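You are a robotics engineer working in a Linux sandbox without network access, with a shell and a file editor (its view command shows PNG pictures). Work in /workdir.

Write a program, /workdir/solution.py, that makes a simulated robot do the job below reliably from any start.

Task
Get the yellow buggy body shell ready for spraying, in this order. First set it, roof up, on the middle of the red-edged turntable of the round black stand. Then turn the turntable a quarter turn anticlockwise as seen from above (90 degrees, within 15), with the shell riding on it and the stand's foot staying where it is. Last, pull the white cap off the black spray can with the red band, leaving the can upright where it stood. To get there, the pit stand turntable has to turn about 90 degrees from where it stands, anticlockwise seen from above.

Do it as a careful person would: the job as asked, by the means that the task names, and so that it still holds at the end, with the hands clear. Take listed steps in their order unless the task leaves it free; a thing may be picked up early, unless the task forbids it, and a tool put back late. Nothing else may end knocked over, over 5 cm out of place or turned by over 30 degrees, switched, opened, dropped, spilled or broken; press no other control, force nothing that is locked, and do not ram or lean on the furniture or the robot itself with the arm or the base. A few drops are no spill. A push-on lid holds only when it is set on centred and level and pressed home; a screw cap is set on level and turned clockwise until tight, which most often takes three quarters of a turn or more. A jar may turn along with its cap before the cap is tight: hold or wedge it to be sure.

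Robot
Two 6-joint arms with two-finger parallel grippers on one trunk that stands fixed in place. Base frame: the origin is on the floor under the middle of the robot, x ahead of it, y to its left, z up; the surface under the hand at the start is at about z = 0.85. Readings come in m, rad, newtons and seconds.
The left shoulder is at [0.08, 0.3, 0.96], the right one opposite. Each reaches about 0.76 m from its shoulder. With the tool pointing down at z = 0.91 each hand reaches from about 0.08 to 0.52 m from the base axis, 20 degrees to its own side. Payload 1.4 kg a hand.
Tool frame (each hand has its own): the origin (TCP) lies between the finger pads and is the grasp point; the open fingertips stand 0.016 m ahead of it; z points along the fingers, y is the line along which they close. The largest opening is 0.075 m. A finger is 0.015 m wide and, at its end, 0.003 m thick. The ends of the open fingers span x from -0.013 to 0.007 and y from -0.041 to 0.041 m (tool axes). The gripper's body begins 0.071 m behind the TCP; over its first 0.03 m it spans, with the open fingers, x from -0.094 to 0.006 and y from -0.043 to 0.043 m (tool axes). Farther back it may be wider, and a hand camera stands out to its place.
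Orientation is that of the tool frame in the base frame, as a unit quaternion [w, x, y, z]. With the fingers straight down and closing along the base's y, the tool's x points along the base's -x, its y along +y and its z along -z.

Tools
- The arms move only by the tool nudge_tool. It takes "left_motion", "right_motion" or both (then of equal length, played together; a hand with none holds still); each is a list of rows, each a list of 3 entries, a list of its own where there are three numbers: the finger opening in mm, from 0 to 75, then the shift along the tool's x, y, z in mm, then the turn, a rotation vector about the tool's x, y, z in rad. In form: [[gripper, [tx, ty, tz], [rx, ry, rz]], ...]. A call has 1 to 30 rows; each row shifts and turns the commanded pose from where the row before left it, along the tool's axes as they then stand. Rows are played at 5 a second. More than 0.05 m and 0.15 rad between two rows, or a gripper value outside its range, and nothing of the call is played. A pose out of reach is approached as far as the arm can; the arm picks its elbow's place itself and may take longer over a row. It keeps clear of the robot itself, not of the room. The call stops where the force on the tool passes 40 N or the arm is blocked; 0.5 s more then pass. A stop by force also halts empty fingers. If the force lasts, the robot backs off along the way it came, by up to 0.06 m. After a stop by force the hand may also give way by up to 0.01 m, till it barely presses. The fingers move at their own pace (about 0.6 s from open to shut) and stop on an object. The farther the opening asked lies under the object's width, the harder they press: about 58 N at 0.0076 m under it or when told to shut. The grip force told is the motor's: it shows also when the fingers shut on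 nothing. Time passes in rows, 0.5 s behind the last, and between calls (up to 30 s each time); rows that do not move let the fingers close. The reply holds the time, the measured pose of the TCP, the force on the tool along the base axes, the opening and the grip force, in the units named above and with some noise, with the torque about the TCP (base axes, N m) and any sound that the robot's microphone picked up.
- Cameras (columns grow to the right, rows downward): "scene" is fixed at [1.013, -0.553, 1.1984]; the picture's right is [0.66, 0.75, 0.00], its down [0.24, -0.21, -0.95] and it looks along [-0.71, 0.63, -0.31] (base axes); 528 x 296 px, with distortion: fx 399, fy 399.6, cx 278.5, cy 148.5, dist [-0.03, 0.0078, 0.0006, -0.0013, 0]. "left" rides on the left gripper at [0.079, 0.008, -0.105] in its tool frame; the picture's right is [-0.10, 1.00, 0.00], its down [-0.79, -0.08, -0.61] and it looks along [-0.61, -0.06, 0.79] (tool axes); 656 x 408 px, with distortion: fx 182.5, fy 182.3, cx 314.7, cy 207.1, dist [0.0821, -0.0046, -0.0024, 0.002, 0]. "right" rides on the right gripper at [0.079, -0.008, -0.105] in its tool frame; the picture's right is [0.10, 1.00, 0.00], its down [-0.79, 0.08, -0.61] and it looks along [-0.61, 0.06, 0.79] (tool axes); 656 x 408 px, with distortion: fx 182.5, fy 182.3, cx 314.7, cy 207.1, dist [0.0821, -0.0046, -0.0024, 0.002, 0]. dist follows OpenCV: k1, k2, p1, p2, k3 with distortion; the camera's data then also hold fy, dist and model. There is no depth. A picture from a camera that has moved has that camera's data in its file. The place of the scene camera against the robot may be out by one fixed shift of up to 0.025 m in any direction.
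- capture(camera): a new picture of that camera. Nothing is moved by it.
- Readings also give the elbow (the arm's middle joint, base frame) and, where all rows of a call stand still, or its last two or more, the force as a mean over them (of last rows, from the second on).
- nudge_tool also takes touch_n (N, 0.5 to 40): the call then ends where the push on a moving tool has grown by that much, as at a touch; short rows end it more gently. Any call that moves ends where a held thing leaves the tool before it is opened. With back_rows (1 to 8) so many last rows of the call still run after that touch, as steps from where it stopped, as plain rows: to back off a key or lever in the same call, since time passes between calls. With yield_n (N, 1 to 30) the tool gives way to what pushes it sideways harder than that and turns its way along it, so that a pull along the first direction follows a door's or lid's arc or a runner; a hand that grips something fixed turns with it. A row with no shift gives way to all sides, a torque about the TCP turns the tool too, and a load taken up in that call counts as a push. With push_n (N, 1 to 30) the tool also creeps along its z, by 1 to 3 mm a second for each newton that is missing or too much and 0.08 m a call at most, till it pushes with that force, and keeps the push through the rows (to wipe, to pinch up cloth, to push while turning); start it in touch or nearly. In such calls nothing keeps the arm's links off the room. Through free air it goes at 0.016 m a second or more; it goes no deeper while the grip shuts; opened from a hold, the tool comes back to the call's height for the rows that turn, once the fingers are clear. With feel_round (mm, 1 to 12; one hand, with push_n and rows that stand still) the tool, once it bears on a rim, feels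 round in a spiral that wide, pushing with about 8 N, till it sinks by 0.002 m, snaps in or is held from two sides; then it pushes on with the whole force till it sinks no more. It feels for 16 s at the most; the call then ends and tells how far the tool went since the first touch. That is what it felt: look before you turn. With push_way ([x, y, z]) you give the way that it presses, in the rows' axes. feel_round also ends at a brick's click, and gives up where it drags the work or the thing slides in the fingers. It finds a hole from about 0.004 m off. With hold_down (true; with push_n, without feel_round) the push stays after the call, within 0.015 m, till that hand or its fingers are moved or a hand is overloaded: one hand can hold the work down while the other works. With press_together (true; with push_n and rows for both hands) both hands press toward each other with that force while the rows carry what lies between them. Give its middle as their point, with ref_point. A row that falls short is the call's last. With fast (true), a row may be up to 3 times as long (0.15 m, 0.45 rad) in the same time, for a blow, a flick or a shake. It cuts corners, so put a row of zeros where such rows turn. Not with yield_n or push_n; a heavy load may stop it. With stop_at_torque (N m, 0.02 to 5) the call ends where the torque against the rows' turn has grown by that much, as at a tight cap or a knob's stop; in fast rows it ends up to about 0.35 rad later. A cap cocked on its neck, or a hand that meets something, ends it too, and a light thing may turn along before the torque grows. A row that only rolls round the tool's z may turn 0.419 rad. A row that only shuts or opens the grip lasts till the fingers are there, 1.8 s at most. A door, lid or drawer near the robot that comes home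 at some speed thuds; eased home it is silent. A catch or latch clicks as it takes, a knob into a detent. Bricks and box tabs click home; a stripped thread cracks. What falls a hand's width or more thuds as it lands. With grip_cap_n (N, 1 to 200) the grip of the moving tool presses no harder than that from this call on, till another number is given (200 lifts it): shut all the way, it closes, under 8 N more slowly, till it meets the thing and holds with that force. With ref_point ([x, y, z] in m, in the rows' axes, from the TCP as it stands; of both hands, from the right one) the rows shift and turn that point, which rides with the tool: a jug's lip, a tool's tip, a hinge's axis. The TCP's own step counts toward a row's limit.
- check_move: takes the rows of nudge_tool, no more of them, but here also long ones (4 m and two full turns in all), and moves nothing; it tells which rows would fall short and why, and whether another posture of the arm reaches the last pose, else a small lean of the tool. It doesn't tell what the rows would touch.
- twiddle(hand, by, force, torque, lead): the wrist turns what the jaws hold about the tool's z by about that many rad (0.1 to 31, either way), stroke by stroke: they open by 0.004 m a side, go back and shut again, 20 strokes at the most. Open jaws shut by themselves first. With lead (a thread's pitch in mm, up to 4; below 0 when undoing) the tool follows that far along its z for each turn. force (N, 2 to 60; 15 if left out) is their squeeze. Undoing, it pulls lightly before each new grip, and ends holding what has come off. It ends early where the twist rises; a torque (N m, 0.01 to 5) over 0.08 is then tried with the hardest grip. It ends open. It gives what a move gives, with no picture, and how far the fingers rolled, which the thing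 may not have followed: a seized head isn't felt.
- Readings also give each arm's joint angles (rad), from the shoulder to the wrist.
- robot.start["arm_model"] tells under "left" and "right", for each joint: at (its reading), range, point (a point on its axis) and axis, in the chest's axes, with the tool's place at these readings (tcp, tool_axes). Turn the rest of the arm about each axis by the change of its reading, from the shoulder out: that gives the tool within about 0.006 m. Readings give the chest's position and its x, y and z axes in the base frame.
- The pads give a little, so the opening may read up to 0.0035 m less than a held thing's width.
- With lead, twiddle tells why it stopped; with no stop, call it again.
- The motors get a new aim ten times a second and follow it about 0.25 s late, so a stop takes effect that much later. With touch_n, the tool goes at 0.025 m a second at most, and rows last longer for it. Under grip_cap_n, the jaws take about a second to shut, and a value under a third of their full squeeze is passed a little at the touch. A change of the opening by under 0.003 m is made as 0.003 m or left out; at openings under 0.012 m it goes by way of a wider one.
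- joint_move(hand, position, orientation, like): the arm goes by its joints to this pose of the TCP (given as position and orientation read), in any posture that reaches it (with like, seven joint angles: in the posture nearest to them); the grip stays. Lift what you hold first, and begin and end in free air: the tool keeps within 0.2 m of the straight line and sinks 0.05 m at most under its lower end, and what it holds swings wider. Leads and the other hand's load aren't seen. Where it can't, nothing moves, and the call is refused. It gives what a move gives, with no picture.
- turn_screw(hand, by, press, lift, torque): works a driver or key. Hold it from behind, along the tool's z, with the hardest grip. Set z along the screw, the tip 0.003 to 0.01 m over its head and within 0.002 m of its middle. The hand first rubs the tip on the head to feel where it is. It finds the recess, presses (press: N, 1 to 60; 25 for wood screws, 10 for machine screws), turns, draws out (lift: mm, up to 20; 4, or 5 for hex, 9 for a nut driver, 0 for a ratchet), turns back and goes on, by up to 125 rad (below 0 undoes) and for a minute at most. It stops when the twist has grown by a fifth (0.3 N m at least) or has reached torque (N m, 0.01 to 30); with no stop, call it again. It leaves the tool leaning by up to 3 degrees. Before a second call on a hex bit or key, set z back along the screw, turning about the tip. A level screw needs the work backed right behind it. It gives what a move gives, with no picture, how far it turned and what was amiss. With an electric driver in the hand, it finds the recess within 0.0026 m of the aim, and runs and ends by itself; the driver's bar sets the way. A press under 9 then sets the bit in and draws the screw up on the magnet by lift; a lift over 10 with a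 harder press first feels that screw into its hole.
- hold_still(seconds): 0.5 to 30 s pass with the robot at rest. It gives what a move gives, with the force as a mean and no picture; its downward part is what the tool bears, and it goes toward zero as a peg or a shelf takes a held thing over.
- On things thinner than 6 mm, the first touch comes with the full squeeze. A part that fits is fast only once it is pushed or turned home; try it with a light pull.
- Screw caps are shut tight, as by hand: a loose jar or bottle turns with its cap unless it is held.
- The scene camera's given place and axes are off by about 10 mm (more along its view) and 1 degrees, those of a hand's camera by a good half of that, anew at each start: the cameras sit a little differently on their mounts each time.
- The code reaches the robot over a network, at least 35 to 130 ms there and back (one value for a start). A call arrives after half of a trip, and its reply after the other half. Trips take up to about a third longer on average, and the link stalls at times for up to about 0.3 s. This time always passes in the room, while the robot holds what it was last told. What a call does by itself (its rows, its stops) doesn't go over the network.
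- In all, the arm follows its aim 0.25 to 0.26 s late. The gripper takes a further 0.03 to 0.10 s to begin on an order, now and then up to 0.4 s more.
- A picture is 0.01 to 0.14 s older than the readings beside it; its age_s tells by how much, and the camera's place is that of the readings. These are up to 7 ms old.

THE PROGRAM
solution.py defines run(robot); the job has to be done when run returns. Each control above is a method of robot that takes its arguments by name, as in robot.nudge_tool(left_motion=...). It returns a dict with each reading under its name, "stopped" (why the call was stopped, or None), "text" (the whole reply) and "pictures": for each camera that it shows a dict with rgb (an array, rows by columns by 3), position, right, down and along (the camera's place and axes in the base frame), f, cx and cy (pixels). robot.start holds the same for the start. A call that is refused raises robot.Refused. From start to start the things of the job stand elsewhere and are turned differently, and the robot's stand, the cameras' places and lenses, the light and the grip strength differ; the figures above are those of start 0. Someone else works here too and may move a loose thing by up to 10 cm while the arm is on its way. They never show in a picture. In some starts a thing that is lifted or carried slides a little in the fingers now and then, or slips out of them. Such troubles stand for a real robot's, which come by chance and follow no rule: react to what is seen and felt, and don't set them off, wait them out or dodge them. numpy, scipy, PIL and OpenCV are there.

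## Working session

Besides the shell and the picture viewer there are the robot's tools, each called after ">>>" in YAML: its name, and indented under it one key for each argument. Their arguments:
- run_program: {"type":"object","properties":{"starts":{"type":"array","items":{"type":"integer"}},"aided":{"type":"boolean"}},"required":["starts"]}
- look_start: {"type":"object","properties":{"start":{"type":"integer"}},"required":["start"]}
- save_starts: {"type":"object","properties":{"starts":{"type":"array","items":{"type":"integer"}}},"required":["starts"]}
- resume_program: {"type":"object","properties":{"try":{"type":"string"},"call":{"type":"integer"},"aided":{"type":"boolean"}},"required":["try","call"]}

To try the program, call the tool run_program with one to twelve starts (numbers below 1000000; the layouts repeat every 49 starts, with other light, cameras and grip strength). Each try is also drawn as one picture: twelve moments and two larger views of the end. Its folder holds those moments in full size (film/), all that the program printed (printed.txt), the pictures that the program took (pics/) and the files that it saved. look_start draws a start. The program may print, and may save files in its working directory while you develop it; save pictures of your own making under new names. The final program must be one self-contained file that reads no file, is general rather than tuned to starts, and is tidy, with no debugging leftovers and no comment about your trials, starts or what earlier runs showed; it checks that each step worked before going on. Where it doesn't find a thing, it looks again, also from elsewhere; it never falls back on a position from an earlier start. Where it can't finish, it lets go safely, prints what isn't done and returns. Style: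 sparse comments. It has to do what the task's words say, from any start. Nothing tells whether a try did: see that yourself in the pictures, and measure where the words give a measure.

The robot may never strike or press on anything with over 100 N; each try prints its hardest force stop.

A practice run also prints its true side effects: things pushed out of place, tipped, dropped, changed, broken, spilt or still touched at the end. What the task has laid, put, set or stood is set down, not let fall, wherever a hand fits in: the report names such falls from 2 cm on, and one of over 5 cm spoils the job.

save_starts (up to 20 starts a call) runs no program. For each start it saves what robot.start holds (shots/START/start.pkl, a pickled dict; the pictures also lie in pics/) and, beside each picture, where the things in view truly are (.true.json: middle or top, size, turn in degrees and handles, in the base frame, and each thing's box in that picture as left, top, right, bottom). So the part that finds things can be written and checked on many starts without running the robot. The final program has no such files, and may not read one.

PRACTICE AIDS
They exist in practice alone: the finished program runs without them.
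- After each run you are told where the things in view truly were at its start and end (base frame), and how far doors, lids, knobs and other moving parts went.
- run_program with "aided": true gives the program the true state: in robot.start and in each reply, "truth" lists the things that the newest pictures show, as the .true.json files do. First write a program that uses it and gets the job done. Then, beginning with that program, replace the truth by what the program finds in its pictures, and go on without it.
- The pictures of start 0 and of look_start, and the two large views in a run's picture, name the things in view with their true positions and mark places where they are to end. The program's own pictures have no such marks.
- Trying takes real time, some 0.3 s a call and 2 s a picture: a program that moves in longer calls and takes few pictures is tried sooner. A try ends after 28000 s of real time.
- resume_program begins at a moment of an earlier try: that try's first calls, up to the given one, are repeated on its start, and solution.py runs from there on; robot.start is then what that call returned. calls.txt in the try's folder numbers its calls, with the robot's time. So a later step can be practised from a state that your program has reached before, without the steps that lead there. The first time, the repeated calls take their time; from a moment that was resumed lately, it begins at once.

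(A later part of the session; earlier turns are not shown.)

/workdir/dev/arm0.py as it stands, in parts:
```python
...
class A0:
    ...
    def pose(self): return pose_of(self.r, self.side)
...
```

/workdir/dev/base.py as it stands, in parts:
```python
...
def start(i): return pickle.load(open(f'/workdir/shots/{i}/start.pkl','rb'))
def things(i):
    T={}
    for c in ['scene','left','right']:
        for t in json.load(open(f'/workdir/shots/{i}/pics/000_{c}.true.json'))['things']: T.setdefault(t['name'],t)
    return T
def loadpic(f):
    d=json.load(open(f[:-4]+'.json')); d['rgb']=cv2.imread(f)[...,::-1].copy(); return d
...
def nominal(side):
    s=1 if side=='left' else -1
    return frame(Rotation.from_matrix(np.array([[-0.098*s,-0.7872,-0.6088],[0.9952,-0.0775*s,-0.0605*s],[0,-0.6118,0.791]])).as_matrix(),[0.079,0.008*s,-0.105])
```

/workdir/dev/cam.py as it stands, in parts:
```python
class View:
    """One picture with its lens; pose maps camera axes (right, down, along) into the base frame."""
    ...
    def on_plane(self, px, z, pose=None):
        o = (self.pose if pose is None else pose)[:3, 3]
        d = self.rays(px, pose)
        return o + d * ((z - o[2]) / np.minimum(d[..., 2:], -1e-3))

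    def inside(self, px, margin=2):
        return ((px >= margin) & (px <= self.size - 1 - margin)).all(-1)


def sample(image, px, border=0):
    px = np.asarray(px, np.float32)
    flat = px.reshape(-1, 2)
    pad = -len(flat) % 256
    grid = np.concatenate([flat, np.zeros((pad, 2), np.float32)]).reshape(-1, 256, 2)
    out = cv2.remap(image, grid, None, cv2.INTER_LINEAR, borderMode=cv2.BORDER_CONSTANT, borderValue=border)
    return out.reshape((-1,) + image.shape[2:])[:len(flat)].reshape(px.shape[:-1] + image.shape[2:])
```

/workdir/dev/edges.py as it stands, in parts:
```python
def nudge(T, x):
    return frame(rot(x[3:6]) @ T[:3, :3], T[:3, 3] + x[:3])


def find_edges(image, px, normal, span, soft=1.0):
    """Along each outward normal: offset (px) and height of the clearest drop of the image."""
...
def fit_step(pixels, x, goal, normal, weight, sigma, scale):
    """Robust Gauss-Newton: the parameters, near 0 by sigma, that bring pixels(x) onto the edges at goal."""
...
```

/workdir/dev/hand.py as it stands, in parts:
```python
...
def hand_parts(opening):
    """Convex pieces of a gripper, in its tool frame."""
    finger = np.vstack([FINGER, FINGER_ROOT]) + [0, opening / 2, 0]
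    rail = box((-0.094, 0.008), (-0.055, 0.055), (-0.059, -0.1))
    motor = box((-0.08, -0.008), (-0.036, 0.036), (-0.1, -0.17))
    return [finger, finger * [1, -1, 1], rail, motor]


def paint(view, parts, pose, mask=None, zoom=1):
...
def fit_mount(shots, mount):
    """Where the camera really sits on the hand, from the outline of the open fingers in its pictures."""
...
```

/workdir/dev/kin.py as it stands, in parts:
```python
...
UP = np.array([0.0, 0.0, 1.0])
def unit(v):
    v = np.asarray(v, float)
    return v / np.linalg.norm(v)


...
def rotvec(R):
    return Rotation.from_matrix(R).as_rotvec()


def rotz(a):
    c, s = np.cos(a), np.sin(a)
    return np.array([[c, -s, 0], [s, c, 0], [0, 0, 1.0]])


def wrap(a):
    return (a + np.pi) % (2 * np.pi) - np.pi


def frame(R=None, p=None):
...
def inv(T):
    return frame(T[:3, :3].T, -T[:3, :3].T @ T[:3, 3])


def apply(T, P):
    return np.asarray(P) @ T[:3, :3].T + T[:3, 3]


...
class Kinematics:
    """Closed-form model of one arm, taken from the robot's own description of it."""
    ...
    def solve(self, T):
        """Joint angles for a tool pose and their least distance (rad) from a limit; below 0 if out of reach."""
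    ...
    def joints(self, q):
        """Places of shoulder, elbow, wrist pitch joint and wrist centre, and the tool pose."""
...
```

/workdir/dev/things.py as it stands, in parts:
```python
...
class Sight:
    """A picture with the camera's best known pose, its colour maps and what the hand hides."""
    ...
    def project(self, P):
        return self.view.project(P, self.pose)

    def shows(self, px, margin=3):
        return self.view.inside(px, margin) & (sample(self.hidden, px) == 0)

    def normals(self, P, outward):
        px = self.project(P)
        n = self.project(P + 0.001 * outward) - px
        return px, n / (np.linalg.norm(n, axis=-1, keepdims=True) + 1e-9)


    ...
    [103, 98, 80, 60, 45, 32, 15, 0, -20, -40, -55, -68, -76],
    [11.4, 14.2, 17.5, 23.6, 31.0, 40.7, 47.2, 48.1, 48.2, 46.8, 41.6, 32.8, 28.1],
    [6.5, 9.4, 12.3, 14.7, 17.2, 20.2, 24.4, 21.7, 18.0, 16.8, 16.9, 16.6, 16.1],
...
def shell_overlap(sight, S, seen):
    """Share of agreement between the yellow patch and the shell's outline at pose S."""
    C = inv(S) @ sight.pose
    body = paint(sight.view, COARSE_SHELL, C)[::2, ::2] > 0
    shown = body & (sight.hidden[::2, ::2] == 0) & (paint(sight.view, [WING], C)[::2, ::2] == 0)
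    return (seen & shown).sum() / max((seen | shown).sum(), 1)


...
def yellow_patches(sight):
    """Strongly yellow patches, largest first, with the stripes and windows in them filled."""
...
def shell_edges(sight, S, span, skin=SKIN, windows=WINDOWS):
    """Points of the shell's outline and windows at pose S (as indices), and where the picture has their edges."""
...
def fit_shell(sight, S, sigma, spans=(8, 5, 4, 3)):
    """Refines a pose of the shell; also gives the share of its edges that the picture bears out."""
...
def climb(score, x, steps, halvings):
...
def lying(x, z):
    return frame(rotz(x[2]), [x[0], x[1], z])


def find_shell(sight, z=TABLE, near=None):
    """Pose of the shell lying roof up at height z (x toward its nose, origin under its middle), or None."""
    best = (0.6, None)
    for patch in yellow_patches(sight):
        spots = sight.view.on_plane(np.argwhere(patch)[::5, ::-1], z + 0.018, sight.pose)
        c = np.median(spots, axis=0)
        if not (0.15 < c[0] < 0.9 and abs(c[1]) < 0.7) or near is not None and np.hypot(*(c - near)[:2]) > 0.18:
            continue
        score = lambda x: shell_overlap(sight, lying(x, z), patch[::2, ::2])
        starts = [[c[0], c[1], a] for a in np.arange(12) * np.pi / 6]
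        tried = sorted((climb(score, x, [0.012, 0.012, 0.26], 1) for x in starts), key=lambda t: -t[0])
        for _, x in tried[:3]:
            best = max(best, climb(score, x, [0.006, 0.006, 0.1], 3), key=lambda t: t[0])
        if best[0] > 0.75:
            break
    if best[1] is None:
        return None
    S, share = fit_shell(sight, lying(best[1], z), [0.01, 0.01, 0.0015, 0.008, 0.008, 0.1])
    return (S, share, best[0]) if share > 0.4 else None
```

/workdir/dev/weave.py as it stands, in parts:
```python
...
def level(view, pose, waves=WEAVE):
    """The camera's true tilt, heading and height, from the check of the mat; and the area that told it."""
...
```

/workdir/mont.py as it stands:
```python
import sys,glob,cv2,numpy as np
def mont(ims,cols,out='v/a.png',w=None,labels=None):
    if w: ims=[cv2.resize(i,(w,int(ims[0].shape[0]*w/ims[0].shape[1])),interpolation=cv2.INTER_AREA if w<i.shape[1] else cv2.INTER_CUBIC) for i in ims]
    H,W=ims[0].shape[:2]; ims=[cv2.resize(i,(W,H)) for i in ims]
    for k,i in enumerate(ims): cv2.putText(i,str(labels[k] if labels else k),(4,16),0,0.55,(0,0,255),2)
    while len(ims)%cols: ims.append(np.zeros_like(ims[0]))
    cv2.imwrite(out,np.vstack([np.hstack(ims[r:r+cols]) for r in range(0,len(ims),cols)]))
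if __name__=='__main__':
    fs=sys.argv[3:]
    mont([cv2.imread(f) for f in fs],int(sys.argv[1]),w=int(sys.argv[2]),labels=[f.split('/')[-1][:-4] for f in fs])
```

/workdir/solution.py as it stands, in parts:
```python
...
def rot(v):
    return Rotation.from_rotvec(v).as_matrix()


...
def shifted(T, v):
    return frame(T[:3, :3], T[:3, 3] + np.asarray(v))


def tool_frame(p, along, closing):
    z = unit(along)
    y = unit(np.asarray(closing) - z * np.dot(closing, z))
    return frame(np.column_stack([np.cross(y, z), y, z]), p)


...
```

```bash
cd /workdir; python3 - <<'E'
s=open('dev/things.py').read()
a=s.index("    [11.4, 14.2"); b=s.index("WING = ")
s=s[:a]+'''    [11.6, 14.6, 17.8, 23.9, 31.3, 40.8, 47.8, 49.0, 49.2, 48.0, 44.0, 35.0, 30.0],
    [5.5, 8.0, 10.5, 12.8, 15.0, 17.5, 21.0, 20.0, 17.0, 16.0, 16.5, 17.0, 16.5],
    [4.2, 6.3, 9.8, 12.4, 15.7, 19.4, 22.3, 22.8, 22.9, 23.3, 22.3, 19.3, 17.1],
    [9.2, 12.1, 15.2, 17.8, 20.1, 24.7, 34.8, 43.5, 46.0, 41.2, 34.1, 28.4, 26.5]]).T / 1000
SHELL_ROUND = (0.65, 0.53)
WINDOW_CORNERS = np.array([[-30.5, 16.2, 41.4], [5.3, 14.7, 38.3], [9.5, 21.7, 27.6], [-26.8, 24.3, 27.8],
                           [6.8, 10.6, 38.1], [25.4, 14.4, 26.0]]) / 1000
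'''+s[b:]
a=s.index("def find_shell")
s=s[:a]+'''def find_shell(sight, z=TABLE, near=None):
    """Pose of the shell lying roof up at height z (x toward its nose, origin under its middle), or None."""
    for patch in yellow_patches(sight):
        spots = sight.view.on_plane(np.argwhere(patch)[::5, ::-1], z + 0.018, sight.pose)
        c = np.median(spots, axis=0)
        if not (0.15 < c[0] < 0.9 and abs(c[1]) < 0.7) or near is not None and np.hypot(*(c - near)[:2]) > 0.18:
            continue
        score = lambda x: shell_overlap(sight, lying(x, z), patch[::2, ::2])
        starts = [[c[0], c[1], a] for a in np.arange(12) * np.pi / 6]
        tried = sorted((climb(score, x, [0.012, 0.012, 0.26], 1) for x in starts), key=lambda t: -t[0])
        fits = []
        for _, x in tried[:4]:
            overlap, x = climb(score, x, [0.006, 0.006, 0.1], 3)
            if overlap > 0.55:
                S, share = fit_shell(sight, lying(x, z), [0.01, 0.01, 0.0015, 0.008, 0.008, 0.1])
                fits.append((overlap + share, S))
        if fits and max(f[0] for f in fits) > 1.2:
            return max(fits, key=lambda f: f[0])[1]
    return None


PLATE = np.array([0.055, 0.038])
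PLATE_Z = (TABLE + 0.0435, TABLE + 0.049)
PAD = np.array([0.052, 0.035])
PAD_Z = TABLE + 0.052
FOOT_RADIUS, FOOT_Z = 0.062, TABLE + 0.007
SIDES = np.array([[1, 0], [0, 1], [-1, 0], [0, -1]])


def rectangle(half, z, count=9):
    """Points round a level rectangle, their outward directions and the directions of its sides."""
    u = np.linspace(-0.9, 0.9, count)[None, :, None]
    run = SIDES[:, ::-1] * [-1, 1]
    lift = lambda a: np.column_stack([a.reshape(-1, 2), np.zeros(4 * count)])
    return lift((SIDES[:, None] + u * run[:, None]) * half) + UP * z, lift(SIDES[:, None] + 0 * u), lift(run[:, None] + 0 * u)


def circle(radius, z, count=48):
    a = np.arange(count) * 2 * np.pi / count
    out = np.column_stack([np.cos(a), np.sin(a), 0 * a])
    return out * radius + UP * z, out, np.cross(UP, out)


def edge_set(sight, T, shape, toward=None):
    """Pixels of a model edge and its normals in the picture, signed by a direction of the model."""
    P, out, run = shape
    px, t = sight.normals(apply(T, P), run @ T[:3, :3].T)
    n = t[:, ::-1] * [1, -1]
    way = sight.normals(apply(T, P), (out if toward is None else toward + 0 * out) @ T[:3, :3].T)[1]
    return px, n * np.sign((n * way).sum(1))[:, None]


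def facing(sight, T, shape):
    look = apply(inv(T), sight.pose[:3, 3]) - shape[0]
    return (look * shape[1]).sum(1) / np.linalg.norm(look[:, :2], axis=1)


def fit_edges(sight, T, features, sigma, spans, cover=None):
    """Fits a model given as features(T) -> [(shape, toward, image, full edge height, which points)]."""
    x = np.zeros(6)
    for span in spans:
        found = []
        for k, (shape, toward, image, full, use) in enumerate(features(nudge(T, x))):
            px, n = edge_set(sight, nudge(T, x), shape, toward)
            use = use & sight.shows(px) & (True if cover is None else sample(cover, px) == 0)
            if use.any():
                d, height = find_edges(image, px[use], n[use], span, 0.8)
                found.append((shape[0][use], px[use] + n[use] * d[:, None], n[use], np.clip(height / full, 0, 1) ** 2, np.full(use.sum(), k)))
        if not found:
            return T, np.zeros(0, bool), np.zeros(0, int)
        P, goal, n, w, kind = (np.concatenate(a) for a in zip(*found))
        x, r = fit_step(lambda x: sight.project(apply(nudge(T, x), P)), x, goal, n, w / 2, sigma, 0.4 * span)
    return nudge(T, x), (abs(r) < 1.5) & (w > 0.15), kind


def fit_stand(sight, T, spans=(5, 4, 3, 3), cover=None, sigma=(0.01, 0.01, 0.001, 0.005, 0.005, 0.1)):
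    """Refines the stand's pose (x along the turntable); also counts the red edge points borne out, and those due."""
    low, high, pad = rectangle(PLATE, PLATE_Z[0]), rectangle(PAD, PLATE_Z[1]), rectangle(PAD, PAD_Z)
    foot, crown = circle(FOOT_RADIUS, TABLE), circle(FOOT_RADIUS, FOOT_Z)
    dark = -sight.gray

    def features(T):
        near = facing(sight, T, low) > 0.15
        plate = paint(sight.view, [np.vstack([rectangle(PLATE + 0.006, z)[0] for z in (PLATE_Z[0], PAD_Z)])], inv(T) @ sight.pose)
        free = lambda shape: sample(plate, sight.project(apply(T, shape[0]))) == 0
        return [(low, None, sight.red, 0.4, near), (high, UP, sight.red, 0.4, near),
                (pad, None, dark, 0.8, facing(sight, T, pad) < -0.15),
                (foot, None, dark, 0.8, (facing(sight, T, foot) > 0.1) & free(foot)),
                (crown, UP, dark, 0.8, (facing(sight, T, crown) > 0.3) & free(crown))]

    T, good, kind = fit_edges(sight, frame(T[:3, :3], T[:3, 3] * [1, 1, 0]), features, sigma, spans, cover)
    return T, good[kind < 2].sum(), (kind < 2).sum()


def plan_view(sight, image, z, x, y):
    X, Y = np.meshgrid(x, y, indexing="ij")
    return sample(image * (sight.hidden == 0), sight.project(np.dstack([X, Y, np.full_like(X, z)])))


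def peaks(score, count, gap):
    score = score.copy()
    for _ in range(count):
        i, j = np.unravel_index(score.argmax(), score.shape)
        yield i, j
        score[max(0, i - gap):i + gap, max(0, j - gap):j + gap] = -np.inf


def find_stand(sight, near=None):
    """Pose of the stand (x along its bare turntable, origin at the floor), or None."""
    res = 0.002
    c, half = (np.array([0.55, 0.0]), 0.4) if near is None else (near[:2], 0.22)
    x, y = (np.arange(v - half, v + half, res) for v in c)
    red = plan_view(sight, sight.red, np.mean(PLATE_Z), x, y)
    g = np.arange(-40, 41) * res
    X, Y = np.meshgrid(g, g, indexing="ij")
    angles = np.arange(36) * np.pi / 36
    maps = []
    for a in angles:
        out = np.maximum(abs(X * np.cos(a) + Y * np.sin(a)) - PLATE[0], abs(Y * np.cos(a) - X * np.sin(a)) - PLATE[1])
        ring, beside = abs(out) < 0.003, (abs(out) > 0.009) & (out < 0.018)
        maps.append(cv2.filter2D(red, -1, (ring / ring.sum() - 1.5 * beside / beside.sum()).astype(np.float32), borderType=cv2.BORDER_CONSTANT))
    maps = np.array(maps)
    best = (0, None)
    for i, j in peaks(maps.max(0), 8, 6):
        T, good, due = fit_stand(sight, lying([x[i], y[j], angles[maps[:, i, j].argmax()]], 0))
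        inner = sight.project(apply(T, np.vstack([rectangle(PAD * k, PAD_Z)[0] for k in (0.3, 0.55, 0.8)])))
        inner = inner[sight.shows(inner)]
        if due < 14 or good < 0.7 * due or len(inner) < 30 or sample(sight.red, inner).mean() > 0.12:
            continue
        rough = abs(sample(sight.gray - cv2.GaussianBlur(sight.gray, (0, 0), 2), inner)).mean()
        best = max(best, (good / due + good / 72 - 4 * rough, T), key=lambda t: t[0])
    return best[1] if best[0] > 0.7 else None


CAN_RADIUS = 0.033
BAND_Z = (TABLE + 0.1335, TABLE + 0.1445)
CAP_Z = (TABLE + 0.147, TABLE + 0.199)


def fit_can(sight, T, spans=(5, 4, 3, 3), sigma=(0.01, 0.01, 0.0015, 0.005, 0.005, 1e-4), cover=None):
    """Refines the can's pose; also gives the share of the band's upper rim and of the can's sides borne out."""
    band, foot = circle(CAN_RADIUS, BAND_Z[1]), circle(CAN_RADIUS, TABLE + 0.004)
    gx, gy = (cv2.Sobel(sight.gray, cv2.CV_32F, *o) for o in ((1, 0), (0, 1)))

    def features(T):
        eye = apply(inv(T), sight.pose[:3, 3])[:2]
        turn = np.arccos(min(CAN_RADIUS / np.linalg.norm(eye), 0.99))
        out = np.array([rotz(s * turn) @ unit([*eye, 0]) for s in (1, -1)])
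        line = lambda o, z: (o * CAN_RADIUS + np.outer(z, UP), np.tile(o, (len(z), 1)), np.tile(UP, (len(z), 1)))
        found = [(band, UP, sight.red, 0.4, facing(sight, T, band) > 0.25)]
        for o in out:
            found.append((line(o, np.linspace(BAND_Z[0] + 0.002, BAND_Z[1] - 0.002, 5)), None, sight.red, 0.4, np.ones(5, bool)))
        for o in out:
            side = line(o, np.linspace(TABLE + 0.015, BAND_Z[0] - 0.02, 14))
            px, n = edge_set(sight, T, side)
            step = np.median(sample(sight.gray, px - 3 * n) - sample(sight.gray, px + 3 * n))
            found.append((side, None, sight.gray * np.sign(step), 0.7, np.ones(14, bool)))
        return found

    T, good, kind = fit_edges(sight, frame(T[:3, :3], T[:3, 3] * [1, 1, 0]), features, sigma, spans, cover)
    return T, good[kind == 0].sum(), (kind == 0).sum(), good[kind > 0].sum()


def find_can(sight, near=None):
    """Pose of the upright can (origin at the floor), or None."""
    res = 0.003
    c, half = (np.array([0.55, 0.1]), 0.36) if near is None else (near[:2], 0.15)
    x, y = (np.arange(v - half, v + half, res) for v in c)
    C = np.dstack(list(np.meshgrid(x, y, indexing="ij")) + [np.zeros((len(x), len(y)))])
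    to = (sight.pose[:3, 3] - C) * [1, 1, 0]
    far = np.linalg.norm(to, axis=-1, keepdims=True)
    to /= far + 1e-9
    side = np.cross(UP, to)
    red = sight.red * (sight.hidden == 0)
    at = lambda a, r, z: sample(red, sight.project(C + r * (np.cos(a) * to + np.sin(a) * side) + UP * z))
    fan = np.linspace(-1.1, 1.1, 7)
    score = sum(at(a, CAN_RADIUS, BAND_Z[1] - 0.003) + at(a, CAN_RADIUS, BAND_Z[0] + 0.003)
                - at(a, CAN_RADIUS, BAND_Z[1] + 0.006) - at(a, CAN_RADIUS, TABLE + 0.1) for a in fan) / 14
    score -= sum(at(s * 1.45, CAN_RADIUS + 0.005, np.mean(BAND_Z)) for s in (1, -1)) / 4
    score[far[..., 0] < 0.06] = 0
    best = (0, None)
    for i, j in peaks(score, 4, 4):
        if score[i, j] > 0.35:
            T, good, due, sides = fit_can(sight, frame(p=C[i, j]))
            if due >= 6 and good >= 0.7 * due and sides >= 10:
                best = max(best, (score[i, j] + good / due + sides / 38, T), key=lambda t: t[0])
    return best[1]
'''
open('dev/things.py','w').write(s)
E
cat > dev/runviews.py <<'E'
def run_sights():
    if os.path.exists('dev/rs.pkl'): return pickle.load(open('dev/rs.pkl','rb'))
    out=[]
    for d,st in [('005_start0',0),('006_start7',7),('006_start45',45),('006_start37',37)]:
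        s=start(st); chest=frame(np.array(s['chest axes']).T,s['chest position'])
        for side in ['right','left']:
            K=Kinematics(s['arm_model'][side],chest)
            M,q=fit_mount([(View(s['pictures'][side]),.075)],nominal(side))
            for f in sorted(glob.glob(f'runs/{d}/pics/*{side}.png')):
                if f[-13+(side=='left'):][:3] in('007','009','011') and st: continue
                p=loadpic(f); v=View(p); T=v.pose@inv(nominal(side)); pose,area,_=level(v,T@M)
                hid=cv2.dilate(paint(v,hand_parts(.075),M),np.ones((7,7)))
                out.append(dict(n=f'{st}_{os.path.basename(f)[:-4]}',st=st,side=side,p=p,T=T,M=M,pose=pose,area=area,hid=hid,q=K.solve(T)[0]))
    pickle.dump(out,open('dev/rs.pkl','wb')); return out
E
cat > dev/t10.py <<'E'
exec(open('dev/base.py').read()); exec(open('dev/runviews.py').read())
R=run_sights()
for d in R:
    t=things(d['st']); si=Sight(View(d['p']),d['pose'],d['hid']); line=f"{d['n']:13s} a{d['area']:.2f}"; d['obs']=[]
    for name,fn,key,yaw in [('sh',find_shell,'buggy body shell',t['buggy body shell']['yaw']-90),('st',find_stand,'pit stand',0),('can',find_can,'red spray paint can',None)]:
        t0=time.time(); F=fn(si); c=np.array(t[key]['centre']); dist=np.linalg.norm(c-d['pose'][:3,3])
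        vis=si.shows(si.project(c[None]+[0,0,.03]))[0]
        if F is None: line+=f' | {name} {"miss" if vis else "-":4s} {dist:.2f}'+' '*12
        else:
            e=(F[:3,3]-c)[:2]*1000; a=0 if yaw is None else np.degrees(wrap((1+(name=='st'))*(np.arctan2(F[1,0],F[0,0])-np.radians(yaw)))/(1+(name=='st')))
            line+=f' | {name} {e[0]:5.1f} {e[1]:5.1f} {a:4.1f} {dist:.2f}'; d['obs'].append((name,e/1000,dist))
    if d['st'] in(0,7): print(line)
pickle.dump(R,open('dev/rs.pkl','wb'))
E
time python3 dev/t10.py
```

```text
0_000_right   a0.07 | sh   0.6  -0.8 -4.2 0.26 | st -20.6  11.6 -90.0 0.35 | can -    0.54            
0_004_right   a0.07 | sh   0.3   0.3 -4.0 0.26 | st -20.5  11.7 89.9 0.35 | can -    0.54            
0_010_right   a0.09 | sh  -0.5   1.4 -0.0 0.22 | st  -1.7   2.9  3.3 0.29 | can -    0.47            
0_012_right   a0.08 | sh  -0.6   1.9  0.1 0.19 | st -19.3  17.1 -89.6 0.27 | can -    0.46            
0_015_right   a0.08 | sh miss 0.17             | st -    0.26             | can -    0.45            
0_017_right   a0.07 | sh   6.5 -44.9 169.7 0.15 | st -    0.25             | can -    0.45            
0_020_right   a0.10 | sh  -1.6  -2.3 -0.7 0.16 | st -    0.19             | can -    0.37            
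0_022_right   a0.10 | sh  -4.2   2.6  0.1 0.18 | st -    0.20             | can -    0.36            
0_026_right   a0.08 | sh  -1.9   3.6 -0.2 0.17 | st -    0.30             | can -    0.50            
0_028_right   a0.09 | sh  -3.2   4.7 -0.3 0.18 | st -    0.31             | can -    0.51            
0_031_right   a0.09 | sh  -1.6  -0.4  0.2 0.22 | st miss 0.28             | can -    0.47            
0_034_right   a0.08 | sh -85.7  63.4 -0.0 0.25 | st  -2.7   5.5 -0.4 0.23 | can   1.1   7.8  0.0 0.37
0_037_right   a0.08 | sh  -7.2   8.5 -1.7 0.22 | st  -3.5   6.7  0.5 0.18 | can  16.9  65.2  0.0 0.33
0_039_right   a0.08 | sh -    0.23             | st miss 0.18             | can  -1.8  12.5  0.0 0.30
0_041_right   a0.07 | sh  -0.1   2.8  0.7 0.25 | st -19.1  22.5 -87.0 0.24 | can -    0.40            
0_000_left    a0.06 | sh -    0.60             | st -    0.42             | can -    0.26            
7_000_right   a0.03 | sh  15.8 -14.4 -6.4 0.38 | st miss 0.58             | can -    0.85            
7_006_right   a0.06 | sh miss 0.29             | st -    0.47             | can -    0.74            
7_008_right   a0.07 | sh miss 0.29             | st -    0.47             | can -    0.73            
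7_010_right   a0.07 | sh miss 0.29             | st -    0.47             | can -    0.73            
7_013_right   a0.08 | sh miss 0.29             | st -    0.47             | can -    0.73            
7_018_right   a0.07 | sh   1.1   1.9  1.0 0.16 | st -    0.21             | can -    0.46            
7_023_right   a0.08 | sh   1.6  -0.9  2.3 0.16 | st -    0.25             | can -    0.50            
7_027_right   a0.07 | sh   9.7  -7.0  7.4 0.16 | st -15.3   9.9 89.9 0.29 | can -    0.54            
7_032_right   a0.08 | sh   6.2  -5.8  6.0 0.17 | st   4.1  -1.5  9.2 0.32 | can   2.2   0.3  0.0 0.59
7_037_right   a0.06 | sh   5.6   0.3  0.2 0.16 | st -    0.34             | can -    0.62            
7_042_right   a0.04 | sh   4.7   0.9  0.4 0.16 | st miss 0.35             | can -    0.63            
7_048_right   a0.04 | sh   0.7   1.1  0.8 0.19 | st -    0.17             | can -    0.41            
7_053_right   a0.05 | sh miss 0.19             | st -    0.24             | can -    0.48            
7_058_right   a0.05 | sh miss 0.19             | st  13.1  16.9 -88.2 0.31 | can -    0.56            
7_062_right   a0.04 | sh miss 0.19             | st miss 0.36             | can  10.7  14.2  0.0 0.63
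7_067_right   a0.04 | sh   2.8   0.3  2.1 0.19 | st  -1.0  -3.6  0.6 0.39 | can  -2.4  -9.5  0.0 0.68
7_072_right   a0.05 | sh -    0.20             | st miss 0.18             | can   3.7   5.7  0.0 0.40
7_075_right   a0.03 | sh -    0.14             | st   3.9  -0.2 -0.2 0.18 | can   7.2  20.1  0.0 0.44
7_077_right   a0.03 | sh -    0.26             | st miss 0.37             | can   5.6 -26.7  0.0 0.59
7_000_left    a0.03 | sh -    0.63             | st  -7.1  -1.3 -1.7 0.45 | can -    0.29            
7_080_left    a0.04 | sh -    0.68             | st  -1.6  -1.2 -2.6 0.53 | can  13.0  -2.3  0.0 0.41
7_082_left    a0.04 | sh -    0.60             | st  -2.3   1.1  2.2 0.42 | can   3.3   0.9  0.0 0.25
7_085_left    a0.02 | sh -    0.58             | st -    0.39             | can   7.5  -1.7  0.0 0.22
7_087_left    a0.01 | sh -    0.56             | st -    0.37             | can  -4.4  -6.5  0.0 0.19
7_089_left    a0.05 | sh -    0.57             | st miss 0.38             | can   4.2  -2.9  0.0 0.19Traceback (most recent call last):
  File "/workdir/dev/t10.py", line 6, in <module>
    t0=time.time(); F=fn(si); c=np.array(t[key]['centre']); dist=np.linalg.norm(c-d['pose'][:3,3])
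                                         ~^^^^^
KeyError: 'pit stand'

real	1m10.583s
user	1m10.172s
sys	0m0.759s
```

```bash
cd /workdir; cat >> dev/base.py <<'E'
def things(i):
    T={}
    for c in ['scene','left','right']:
        for t in json.load(open(f'/workdir/shots/{i}/pics/000_{c}.true.json'))['things']: T.setdefault(t['name'],t)
    T.setdefault('pit stand',{'centre':T['pit stand top']['top']})
    return T
def overlay(v,sets,size=(520,400),pad=24,gamma=0.7,focus=None):
    q=np.vstack(sets) if focus is None else focus; q=q[v.inside(q,-30)]; c=(q.max(0)+q.min(0))/2; s=min(np.array(size)/(np.ptp(q,axis=0)+pad)); h=np.array(size)/2
    im=cv2.warpAffine((255*(v.rgb[...,::-1]/255.)**gamma).astype(np.uint8),np.array([[s,0,h[0]-s*c[0]],[0,s,h[1]-s*c[1]]]),size,flags=cv2.INTER_CUBIC)
    for k,px in enumerate(sets):
        for u in (px-c)*s+h: cv2.circle(im,tuple(int(round(a)) for a in u),1,[(0,255,0),(255,255,0),(255,0,255),(0,255,255),(255,0,0)][k%5],-1)
    return im[::-1,::-1].copy()
E
cat > dev/t11.py <<'E'
exec(open('dev/base.py').read()); exec(open('dev/runviews.py').read())
R={d['n']:d for d in run_sights()}; ims=[]
for n in ['0_037_right','0_041_right','7_075_right']:
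    d=R[n]; si=Sight(View(d['p']),d['pose'],d['hid']); c=things(d['st'])['pit stand']['centre']
    T,g,due=fit_stand(si,lying([c[0],c[1],0],0),spans=(10,6,4,3,3)); print(n,T[:3,3]-c,g,due)
    ims.append(overlay(si.view,[si.project(apply(T,s[0])) for s in [rectangle(PLATE,PLATE_Z[0]),rectangle(PAD,PLATE_Z[1]),rectangle(PAD,PAD_Z),circle(FOOT_RADIUS,TABLE),circle(FOOT_RADIUS,FOOT_Z)]]))
for n in ['7_082_left','7_089_left','0_039_right']:
    d=R[n]; si=Sight(View(d['p']),d['pose'],d['hid']); c=things(d['st'])['red spray paint can']['centre']
    T,*g=fit_can(si,lying([c[0],c[1],0],0),spans=(10,6,4,3,3)); print(n,T[:3,3]-c,g)
    ims.append(overlay(si.view,[si.project(apply(T,circle(CAN_RADIUS,z)[0])) for z in [*BAND_Z,CAP_Z[1],TABLE]]))
mont(ims,3)
E
python3 dev/t11.py
```

```text
0_037_right [-0.003   0.0054 -0.8705] 30 36
0_041_right [-0.0027  0.0043 -0.8709] 22 32
7_075_right [ 0.0026 -0.0007 -0.8709] 9 18
7_082_left [ 0.0028  0.001  -0.9388] [np.int64(18), np.int64(18), np.int64(31)]
7_089_left [ 0.0024 -0.0022 -0.9387] [np.int64(18), np.int64(18), np.int64(31)]
0_039_right [-0.0016  0.0096 -0.9394] [np.int64(18), np.int64(18), np.int64(32)]
```

View /workdir/v/a.png

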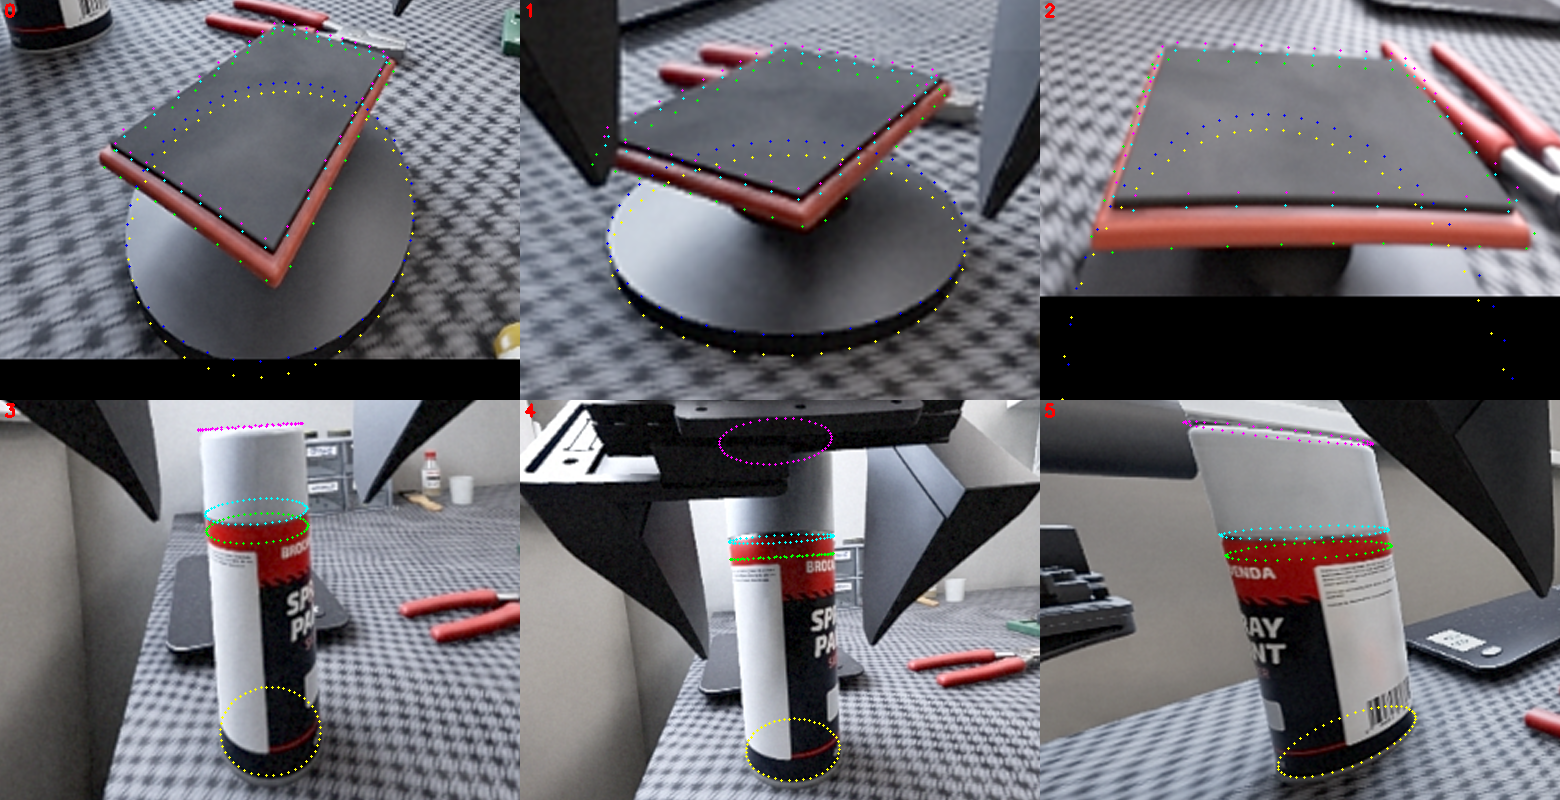

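```bash
cd /workdir; cat > dev/t12.py <<'E'
exec(open('dev/base.py').read()); exec(open('dev/runviews.py').read())
R=run_sights()
# globals: scale, angle, plate x,y, plate z0,z1, foot z, band top, pad inset(top-of-red)
g0=np.array([0,0,.055,.038,.0435,.049,.007,.1445,0.]); gs=np.array([.03,.03,.003,.003,.003,.003,.003,.004,.002])
def cam(d,g,x):
    P=d['pose'].copy(); P[2,3]=TABLE+(P[2,3]-TABLE)*(1+g[0]); P[:3,:3]=rotz(g[1])@P[:3,:3]; return nudge(P,x)
def shapes(g):
    return [rectangle(g[2:4],TABLE+g[4]),rectangle(PAD+g[8],TABLE+g[5]),rectangle(PAD,PAD_Z),circle(FOOT_RADIUS,TABLE),circle(FOOT_RADIUS,TABLE+g[6]),circle(CAN_RADIUS,TABLE+g[7])]
D=[]
for d in R:
    if d['area']<.045 or d['n'].split('_')[1] in('004','006','008','010','013') and d['st']: continue
    t=things(d['st']); d['si']=Sight(View(d['p']),d['pose'],d['hid']); d['x']=np.zeros(6)
    d['S']=lying([*t['buggy body shell']['centre'][:2],np.radians(t['buggy body shell']['yaw']-90)],TABLE); d['T']=lying([*t['pit stand']['centre'][:2],0],0); d['C']=lying([*t['red spray paint can']['centre'][:2],0],0)
    D.append(d)
SP=np.vstack([SKIN.reshape(-1,3),WINDOWS[0]])
def observe(d,g,span):
    si=d['si']; si.pose=cam(d,g,d['x']); sh=shapes(g); out=[]; o=si.pose[:3,3]
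    def add(fn,px,n,use,im,full,kind):
        use=use&si.shows(px)
        if use.any():
            e,h=find_edges(im,px[use],n[use],span,.8); out.append((lambda g:fn(g)[use],px[use]+n[use]*e[:,None],n[use],np.clip(h/full,0,1)**2,kind))
    T=d['T']; C=d['C']
    if np.hypot(*(T[:2,3]-o[:2]))<.33:
        plate=paint(si.view,[np.vstack([rectangle(PLATE+.006,z)[0] for z in(PLATE_Z[0],PAD_Z)])],inv(T)@si.pose)
        for k,(tw,im,full) in enumerate([(None,si.red,.4),(UP,si.red,.4),(None,-si.gray,.8),(None,-si.gray,.8),(UP,-si.gray,.8)]):
            px,n=edge_set(si,T,sh[k],tw); f=facing(si,T,sh[k]); use=f<-.15 if k==2 else f>.2
            if k>2: use&=sample(plate,px)==0
            add(lambda g,k=k:apply(T,shapes(g)[k][0]),px,n,use,im,full,k)
    if np.hypot(*(C[:2,3]-o[:2]))<.4:
        px,n=edge_set(si,C,sh[5],UP); add(lambda g:apply(C,shapes(g)[5][0]),px,n,facing(si,C,sh[5])>.25,si.red,.4,5)
        eye=apply(inv(C),o)[:2]; turn=np.arccos(CAN_RADIUS/np.linalg.norm(eye))
        for s in(1,-1):
            u=rotz(s*turn)@unit([*eye,0]); z=np.linspace(.865,.96,14); L=(u*CAN_RADIUS+np.outer(z,UP),np.tile(u,(14,1)),np.tile(UP,(14,1)))
            px,n=edge_set(si,C,L); stp=np.median(sample(si.gray,px-3*n)-sample(si.gray,px+3*n)); add(lambda g,L=L:apply(C,L[0]),px,n,np.ones(14,bool),si.gray*np.sign(stp),.7,6)
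    if np.linalg.norm(d['S'][:3,3]-o)<.3:
        e=shell_edges(si,d['S'],span)
        if e: out.append((lambda g,k=e[0]:apply(d['S'],SP[k]),e[1],e[2],e[3]*.3,7))
    return out
g=g0.copy(); sx=np.array([.008,.008,.0015,.005,.005,.005])
for it,span in enumerate([10,8,6,4,3,3,3]):
    N=len(g)+6*len(D); H=np.zeros((N,N)); b=np.zeros(N); rk={}
    for j,d in enumerate(D):
        for fn,goal,n,w,kind in observe(d,g,span):
            f=lambda g,x:((d['si'].view.project(fn(g),cam(d,g,x))-goal)*n).sum(1)
            r=f(g,d['x']); J=np.column_stack([(f(g+1e-5*e,d['x'])-r)/1e-5*(it>1) for e in np.eye(len(g))]+[(f(g,d['x']+1e-5*e)-r)/1e-5 for e in np.eye(6)])
            w=w/(1+(r/(.4*span))**2)**2; rk.setdefault(kind,[]).extend(r[w>.2])
            ix=np.r_[np.arange(len(g)),len(g)+6*j+np.arange(6)]; H[np.ix_(ix,ix)]+=(J.T*w)@J; b[ix]+=(J.T*w)@r
    pr=1/np.r_[gs,np.tile(sx,len(D))]**2; cur=np.r_[g-g0,np.concatenate([d['x'] for d in D])]
    st=-np.linalg.solve(H+np.diag(pr),b+pr*cur); g=g+st[:len(g)]
    for j,d in enumerate(D): d['x']=d['x']+st[len(g)+6*j:][:6]
    if it>3: print((g*1000).round(1),{k:(len(v),round(float(np.median(v)),2),round(float(np.std(v)),2)) for k,v in sorted(rk.items())})
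print(np.std([d['x'] for d in D],0)*1000)
pickle.dump([(d['n'],d['st'],d['side'],d['q'],d['T'] if 0 else View(d['p']).pose@inv(nominal(d['side'])),cam(d,g,d['x'])@inv(d['M']),sum(o[3].sum() for o in observe(d,g,3))) for d in D],open('dev/truetool.pkl','wb'))
E
time python3 dev/t12.py
```

```text
[ -1.5  -0.2  54.9  39.   44.1  47.    7.  144.3  -1.6] {0: (217, 0.1, 0.65), 1: (142, -0.04, 0.7), 2: (90, 0.12, 0.54), 3: (276, -0.02, 0.4), 4: (271, 0.01, 0.44), 5: (72, -0.04, 0.44), 6: (65, 0.25, 0.51), 7: (1361, 0.01, 0.31)}
[ -1.8  -0.5  55.   39.1  44.3  46.7   7.1 144.2  -1.8] {0: (207, 0.1, 0.61), 1: (141, 0.21, 0.65), 2: (89, 0.19, 0.52), 3: (263, -0.02, 0.37), 4: (261, 0.01, 0.42), 5: (72, -0.04, 0.43), 6: (63, 0.25, 0.47), 7: (1416, -0.0, 0.3)}
[ -1.9  -0.4  55.   39.2  44.5  46.5   7.1 144.1  -1.9] {0: (202, 0.13, 0.56), 1: (165, 0.25, 0.64), 2: (90, 0.22, 0.5), 3: (265, -0.01, 0.36), 4: (261, 0.0, 0.38), 5: (72, -0.02, 0.43), 6: (63, 0.25, 0.48), 7: (1434, 0.0, 0.3)}
[4.4508 3.3395 0.6884 2.3458 1.2523 2.4419]
real	0m13.074s
user	0m11.362s
sys	0m1.729s
```

```bash
cd /workdir; sed -i 's/^PLATE = .*/PLATE = np.array([0.055, 0.0385])/; s/^PLATE_Z = .*/PLATE_Z = (TABLE + 0.0442, TABLE + 0.0482)/; s/TABLE + 0.1445)/TABLE + 0.1442)/' dev/things.py; cat > dev/t13.py <<'E'
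exec(open('dev/base.py').read())
from scipy.optimize import least_squares
D=pickle.load(open('dev/truetool.pkl','rb'))
for st in [0,7,45,37]:
    s=start(st); K=Kinematics(s['arm_model']['right'],frame(np.array(s['chest axes']).T,s['chest position']))
    V=[d for d in D if d[1]==st and d[2]=='right' and d[6]>15]
    def res(x,mode):
        out=[]
        for n,_,_,q,T,Tt,w in V:
            dq=np.insert(x[:6],2,0); M=K.joints(q+dq)[1]
            if mode>0: M=M@nudge(np.eye(4),x[6:12])
            out.append(np.r_[(M[:3,3]-Tt[:3,3])*1000,np.degrees(rotvec(M[:3,:3]@Tt[:3,:3].T))*3])
        return np.array(out)
    print(st,len(V),'raw mean',res(np.zeros(12),0).mean(0).round(1),'std',res(np.zeros(12),0).std(0).round(1))
    for mode in (0,1):
        x=least_squares(lambda x:np.r_[res(x,mode).ravel(),x/np.r_[[.04]*6,[.002]*3,[.01]*3]],np.zeros(12),loss='soft_l1').x
        print('   ',np.degrees(x[:6]).round(1),(x[6:]*1000).round(1),'rms',np.sqrt((res(x,mode)**2).mean(0)).round(1))
E
python3 dev/t13.py
```

```text
0 14 raw mean [ 0.1  2.1  6.9 -2.9 -6.4  1.7] std [0.8 2.6 3.1 1.4 1.2 1.3]
    [-0.8  1.8 -1.7  1.8 -1.5  0.4] [0. 0. 0. 0. 0. 0.] rms [0.9 2.6 1.3 0.6 0.9 0.4]
    [-0.7  2.2 -1.8  1.8 -1.5  0.4] [ 0.2 -0.7 -2.2  1.8 -4.3  1.1] rms [0.9 2.4 1.3 0.4 0.8 0.5]
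7 8 raw mean [ 2.3  0.7  3.  -2.8 -0.1  2.8] std [1.2 1.4 1.  0.9 1.8 0.7]
    [-0.3 -0.3  1.  -0.5 -0.5  1.2] [0. 0. 0. 0. 0. 0.] rms [1.3 1.2 1.2 0.5 1.1 0.5]
    [-0.3 -0.2  0.6  0.  -0.2  1.2] [ 0.7  0.7  0.6 -7.3 -5.3  0.4] rms [0.8 1.2 1.1 0.4 0.6 0.4]
45 9 raw mean [ -0.9  -1.1  11.8   4.3 -14.2  -8. ] std [5.  4.5 7.7 4.1 6.6 1.8]
    [ 0.4  4.6 -5.7  5.8  0.1 -3. ] [0. 0. 0. 0. 0. 0.] rms [6.2 4.9 7.7 1.  3.7 0.9]
    [ 0.3  4.1 -4.3  4.6 -0.6 -3.3] [-3.1  0.1 -0.6 18.   9.2 -2.3] rms [4.8 5.3 7.6 1.3 2.6 0.7]
37 11 raw mean [ 1.8  0.8 -2.1 -2.   2.8  6.7] std [2.  2.1 1.8 2.7 3.7 1.2]
    [-0.  -1.5  1.9 -1.7  0.7  2.6] [0. 0. 0. 0. 0. 0.] rms [0.9 2.4 2.3 1.3 0.8 0.6]
    [ 0.  -1.4  2.2 -2.3  0.7  2.6] [ 0.3  0.3 -2.6 -1.6  8.8  1.6] rms [0.9 1.5 2.3 0.3 0.5 0.5]
```

```bash
cd /workdir; cat > dev/arm.py <<'E'
class Failed(Exception):
    pass


def read_pose(reply, side):
    w, x, y, z = reply[side + "_orientation"]
    return frame(Rotation.from_quat([x, y, z, w]).as_matrix(), reply[side + "_position"])


def between(A, B, u):
    return frame(A[:3, :3] @ rot(u * rotvec(A[:3, :3].T @ B[:3, :3])), A[:3, 3] + u * (B[:3, 3] - A[:3, 3]))


def apart(A, B):
    return np.linalg.norm(A[:3, 3] - B[:3, 3]), np.linalg.norm(rotvec(A[:3, :3].T @ B[:3, :3]))


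def aim(p, tilt, heading, roll=0.0):
    """Tool pose at p, leaning outward from straight down by tilt toward heading, then rolled."""
    ahead = rotz(heading)
    T = tool_frame(p, ahead[:, 0] * np.sin(tilt) - UP * np.cos(tilt), ahead[:, 1])
    return T @ frame(rotz(roll))


class Arm:
    """One arm. Its poses are true ones: the readings, put right by what its camera last saw of the mat."""

    def __init__(self, robot, side, latest):
        self.robot, self.side, self.latest = robot, side, latest
        start = robot.start
        self.kin = Kinematics(start["arm_model"][side], frame(np.array(start["chest axes"]).T, start["chest position"]))
        self.command = self.reading()
        self.grip = min(75.0, 1000 * self.opening() + 1)
        self.turn_error, self.shift_error = np.eye(3), np.zeros(3)
        view = View(start["pictures"][side])
        self.given_mount = inv(self.reading()) @ view.pose
        self.shots = [(view, self.opening())]
        self.mount = fit_mount(self.shots, self.given_mount)[0]
        self.sight(view)

    def reading(self):
        return read_pose(self.latest, self.side)

    def opening(self):
        return self.latest[self.side + "_opening"]

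    def force(self):
        return np.array(self.latest[self.side + "_force"])

    def pose(self):
        T = self.reading()
        return frame(self.turn_error @ T[:3, :3], T[:3, 3] + self.shift_error)

    def as_read(self, T):
        return frame(self.turn_error.T @ T[:3, :3], T[:3, 3] - self.shift_error)

    def room(self, T):
        return self.kin.solve(self.as_read(T))[1]

    def sight(self, view, calibrate=False):
        if calibrate:
            self.shots.append((view, self.opening()))
            self.mount = fit_mount(self.shots, self.given_mount)[0]
        camera, area, _ = level(view, self.pose() @ self.mount)
        if area > 0.02:
            T, R = camera @ inv(self.mount), self.reading()
            self.turn_error, self.shift_error = T[:3, :3] @ R[:3, :3].T, UP * (T[2, 3] - R[2, 3])
        self.area = area
        hidden = cv2.dilate(paint(view, hand_parts(self.opening()), self.mount), np.ones((7, 7)))
        return Sight(view, self.pose() @ self.mount, hidden)

    def look(self, calibrate=False):
        return self.sight(View(self.robot.capture(camera=self.side)["pictures"][self.side]), calibrate)

    def rows(self, commands, step, turn):
        rows, A = [], self.command
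        for B in commands:
            d, a = apart(A, B)
            n = max(1, int(np.ceil(max(d / step, a / turn) - 1e-6)))
            for i in range(n):
                D = inv(between(A, B, i / n)) @ between(A, B, (i + 1) / n)
                rows.append([float(self.grip), (1000 * D[:3, 3]).tolist(), rotvec(D[:3, :3]).tolist()])
            A = B
        return rows

    def send(self, commands, step=0.02, turn=0.08, rest=0, **options):
        """Moves the commanded pose through these poses; gives the reason if the arm was stopped."""
        rows = self.rows(commands, step, turn) + [[float(self.grip), [0, 0, 0], [0, 0, 0]]] * rest
        for i in range(0, len(rows), 30):
            self.latest.update(self.robot.nudge_tool(**{self.side + "_motion": rows[i:i + 30]}, **options))
            if self.latest["stopped"]:
                break
        self.command = commands[-1]
        d, a = apart(self.command, self.reading())
        if self.latest["stopped"] or d > 0.03 or a > 0.12:
            self.command = self.reading()
        return self.latest["stopped"]

    def go(self, *path, **options):
        return self.send([self.as_read(T) for T in path], **options)

    def push_on(self, *path, **options):
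        """Like go, but keeps the lead that the command has over the hand, as soft joints need."""
        R = self.reading()
        lead_p, lead_R = self.command[:3, 3] - R[:3, 3], self.command[:3, :3] @ R[:3, :3].T
        return self.send([frame(lead_R @ G[:3, :3], G[:3, 3] + lead_p) for G in map(self.as_read, path)], **options)

    def settle(self, T, within=0.0015, tries=4, **options):
        for _ in range(tries):
            d, a = apart(self.pose(), T)
            if d < within and a < 0.02:
                break
            if self.push_on(T, step=0.008, **options):
                break
        return apart(self.pose(), T)[0]

    def fingers(self, width, rest=2, **options):
        self.grip = width
        self.send([self.command], rest=rest, **options)
        return self.opening()
E
cat > dev/dbg.py <<'E'
import pickle
np.set_printoptions(precision=4, suppress=True, linewidth=200)
_LOG = open('log.txt', 'w')
def say(*a):
    print(*a, file=_LOG); _LOG.flush()
def truth(r, name):
    for a in r.get('truth', []):
        if a['name'] == name: return a
def tr(robot, *names):
    r = robot.capture(camera='scene')
    return [{k: v for k, v in (truth(r, n) or {}).items() if k in ('centre', 'yaw', 'tilt', 'foot_top_z', 'now')} for n in names]
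def st(A, tag=''):
    say(tag, A.side, 't', A.latest['time_s'], 'p', A.pose()[:3, 3], 'lead', ((A.command[:3, 3] - A.reading()[:3, 3]) * 1000).round(1), 'F', A.force(), 'op', A.opening(), A.latest[A.side + '_finger_force'], A.latest['stopped'] or '', A.latest.get('sound', ''))
E
cat > mk.sh <<'E'
#!/bin/bash
cd /workdir
{ printf 'import cv2\nfrom scipy.ndimage import binary_fill_holes, gaussian_filter1d\nfrom scipy.spatial import cKDTree\n'; for f in kin cam weave edges hand things arm dbg "$@"; do cat dev/$f.py; printf '\n\n'; done; } > solution.py
python3 -m py_compile solution.py
E
chmod +x mk.sh
cat > dev/e3.py <<'E'
def run(robot):
    latest = dict(robot.start)
    R = Arm(robot, 'right', latest)
    c = np.array(truth(robot.start, 'buggy body shell')['centre'])
    R.go(shifted(R.pose(), [0, 0, 0.07]))
    R.go(aim([c[0] - 0.06, c[1], 0.97], 0.45, 0))
    S = find_shell(R.look(True))
    for s, h, cap in [(-0.010, 0.041, 20), (-0.010, 0.036, 20), (-0.010, 0.041, 58), (-0.05, 0.036, 20), (0.06, 0.021, 20)]:
        head = np.arctan2(S[1, 0], S[0, 0]); head = head if abs(head) < np.pi / 2 else wrap(head + np.pi)
        G = aim(apply(S, [s, 0, h]), 0.6, head)
        R.go(shifted(G, [0, 0, 0.07]) @ frame(p=[0, 0, -0.02]))
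        S = find_shell(R.look()); say('S', S[:3, 3], np.degrees(np.arctan2(S[1, 0], S[0, 0])), R.area)
        head = np.arctan2(S[1, 0], S[0, 0]); head = head if abs(head) < np.pi / 2 else wrap(head + np.pi)
        G = aim(apply(S, [s, 0, h]), 0.6, head)
        R.go(shifted(G, [0, 0, 0.02])); R.push_on(shifted(G, [0, 0, 0.006]), step=0.006); R.settle(G)
        st(R, f'at {s} {h}'); R.look()
        R.fingers(0, rest=5, grip_cap_n=cap); st(R, 'shut'); R.look(); say(tr(robot, 'buggy body shell'))
        R.go(shifted(G, [0, 0, 0.03]), step=0.006); st(R, 'lift'); R.look(); say(tr(robot, 'buggy body shell'))
        R.go(shifted(G, [0, 0, 0.0]), step=0.006); R.settle(G); st(R, 'down')
        R.fingers(75)
        R.go(shifted(G, [0, 0, 0.07]) @ frame(p=[0, 0, -0.02]))
        S = find_shell(R.look())
E
./mk.sh e3
```

```text
(no output)
```

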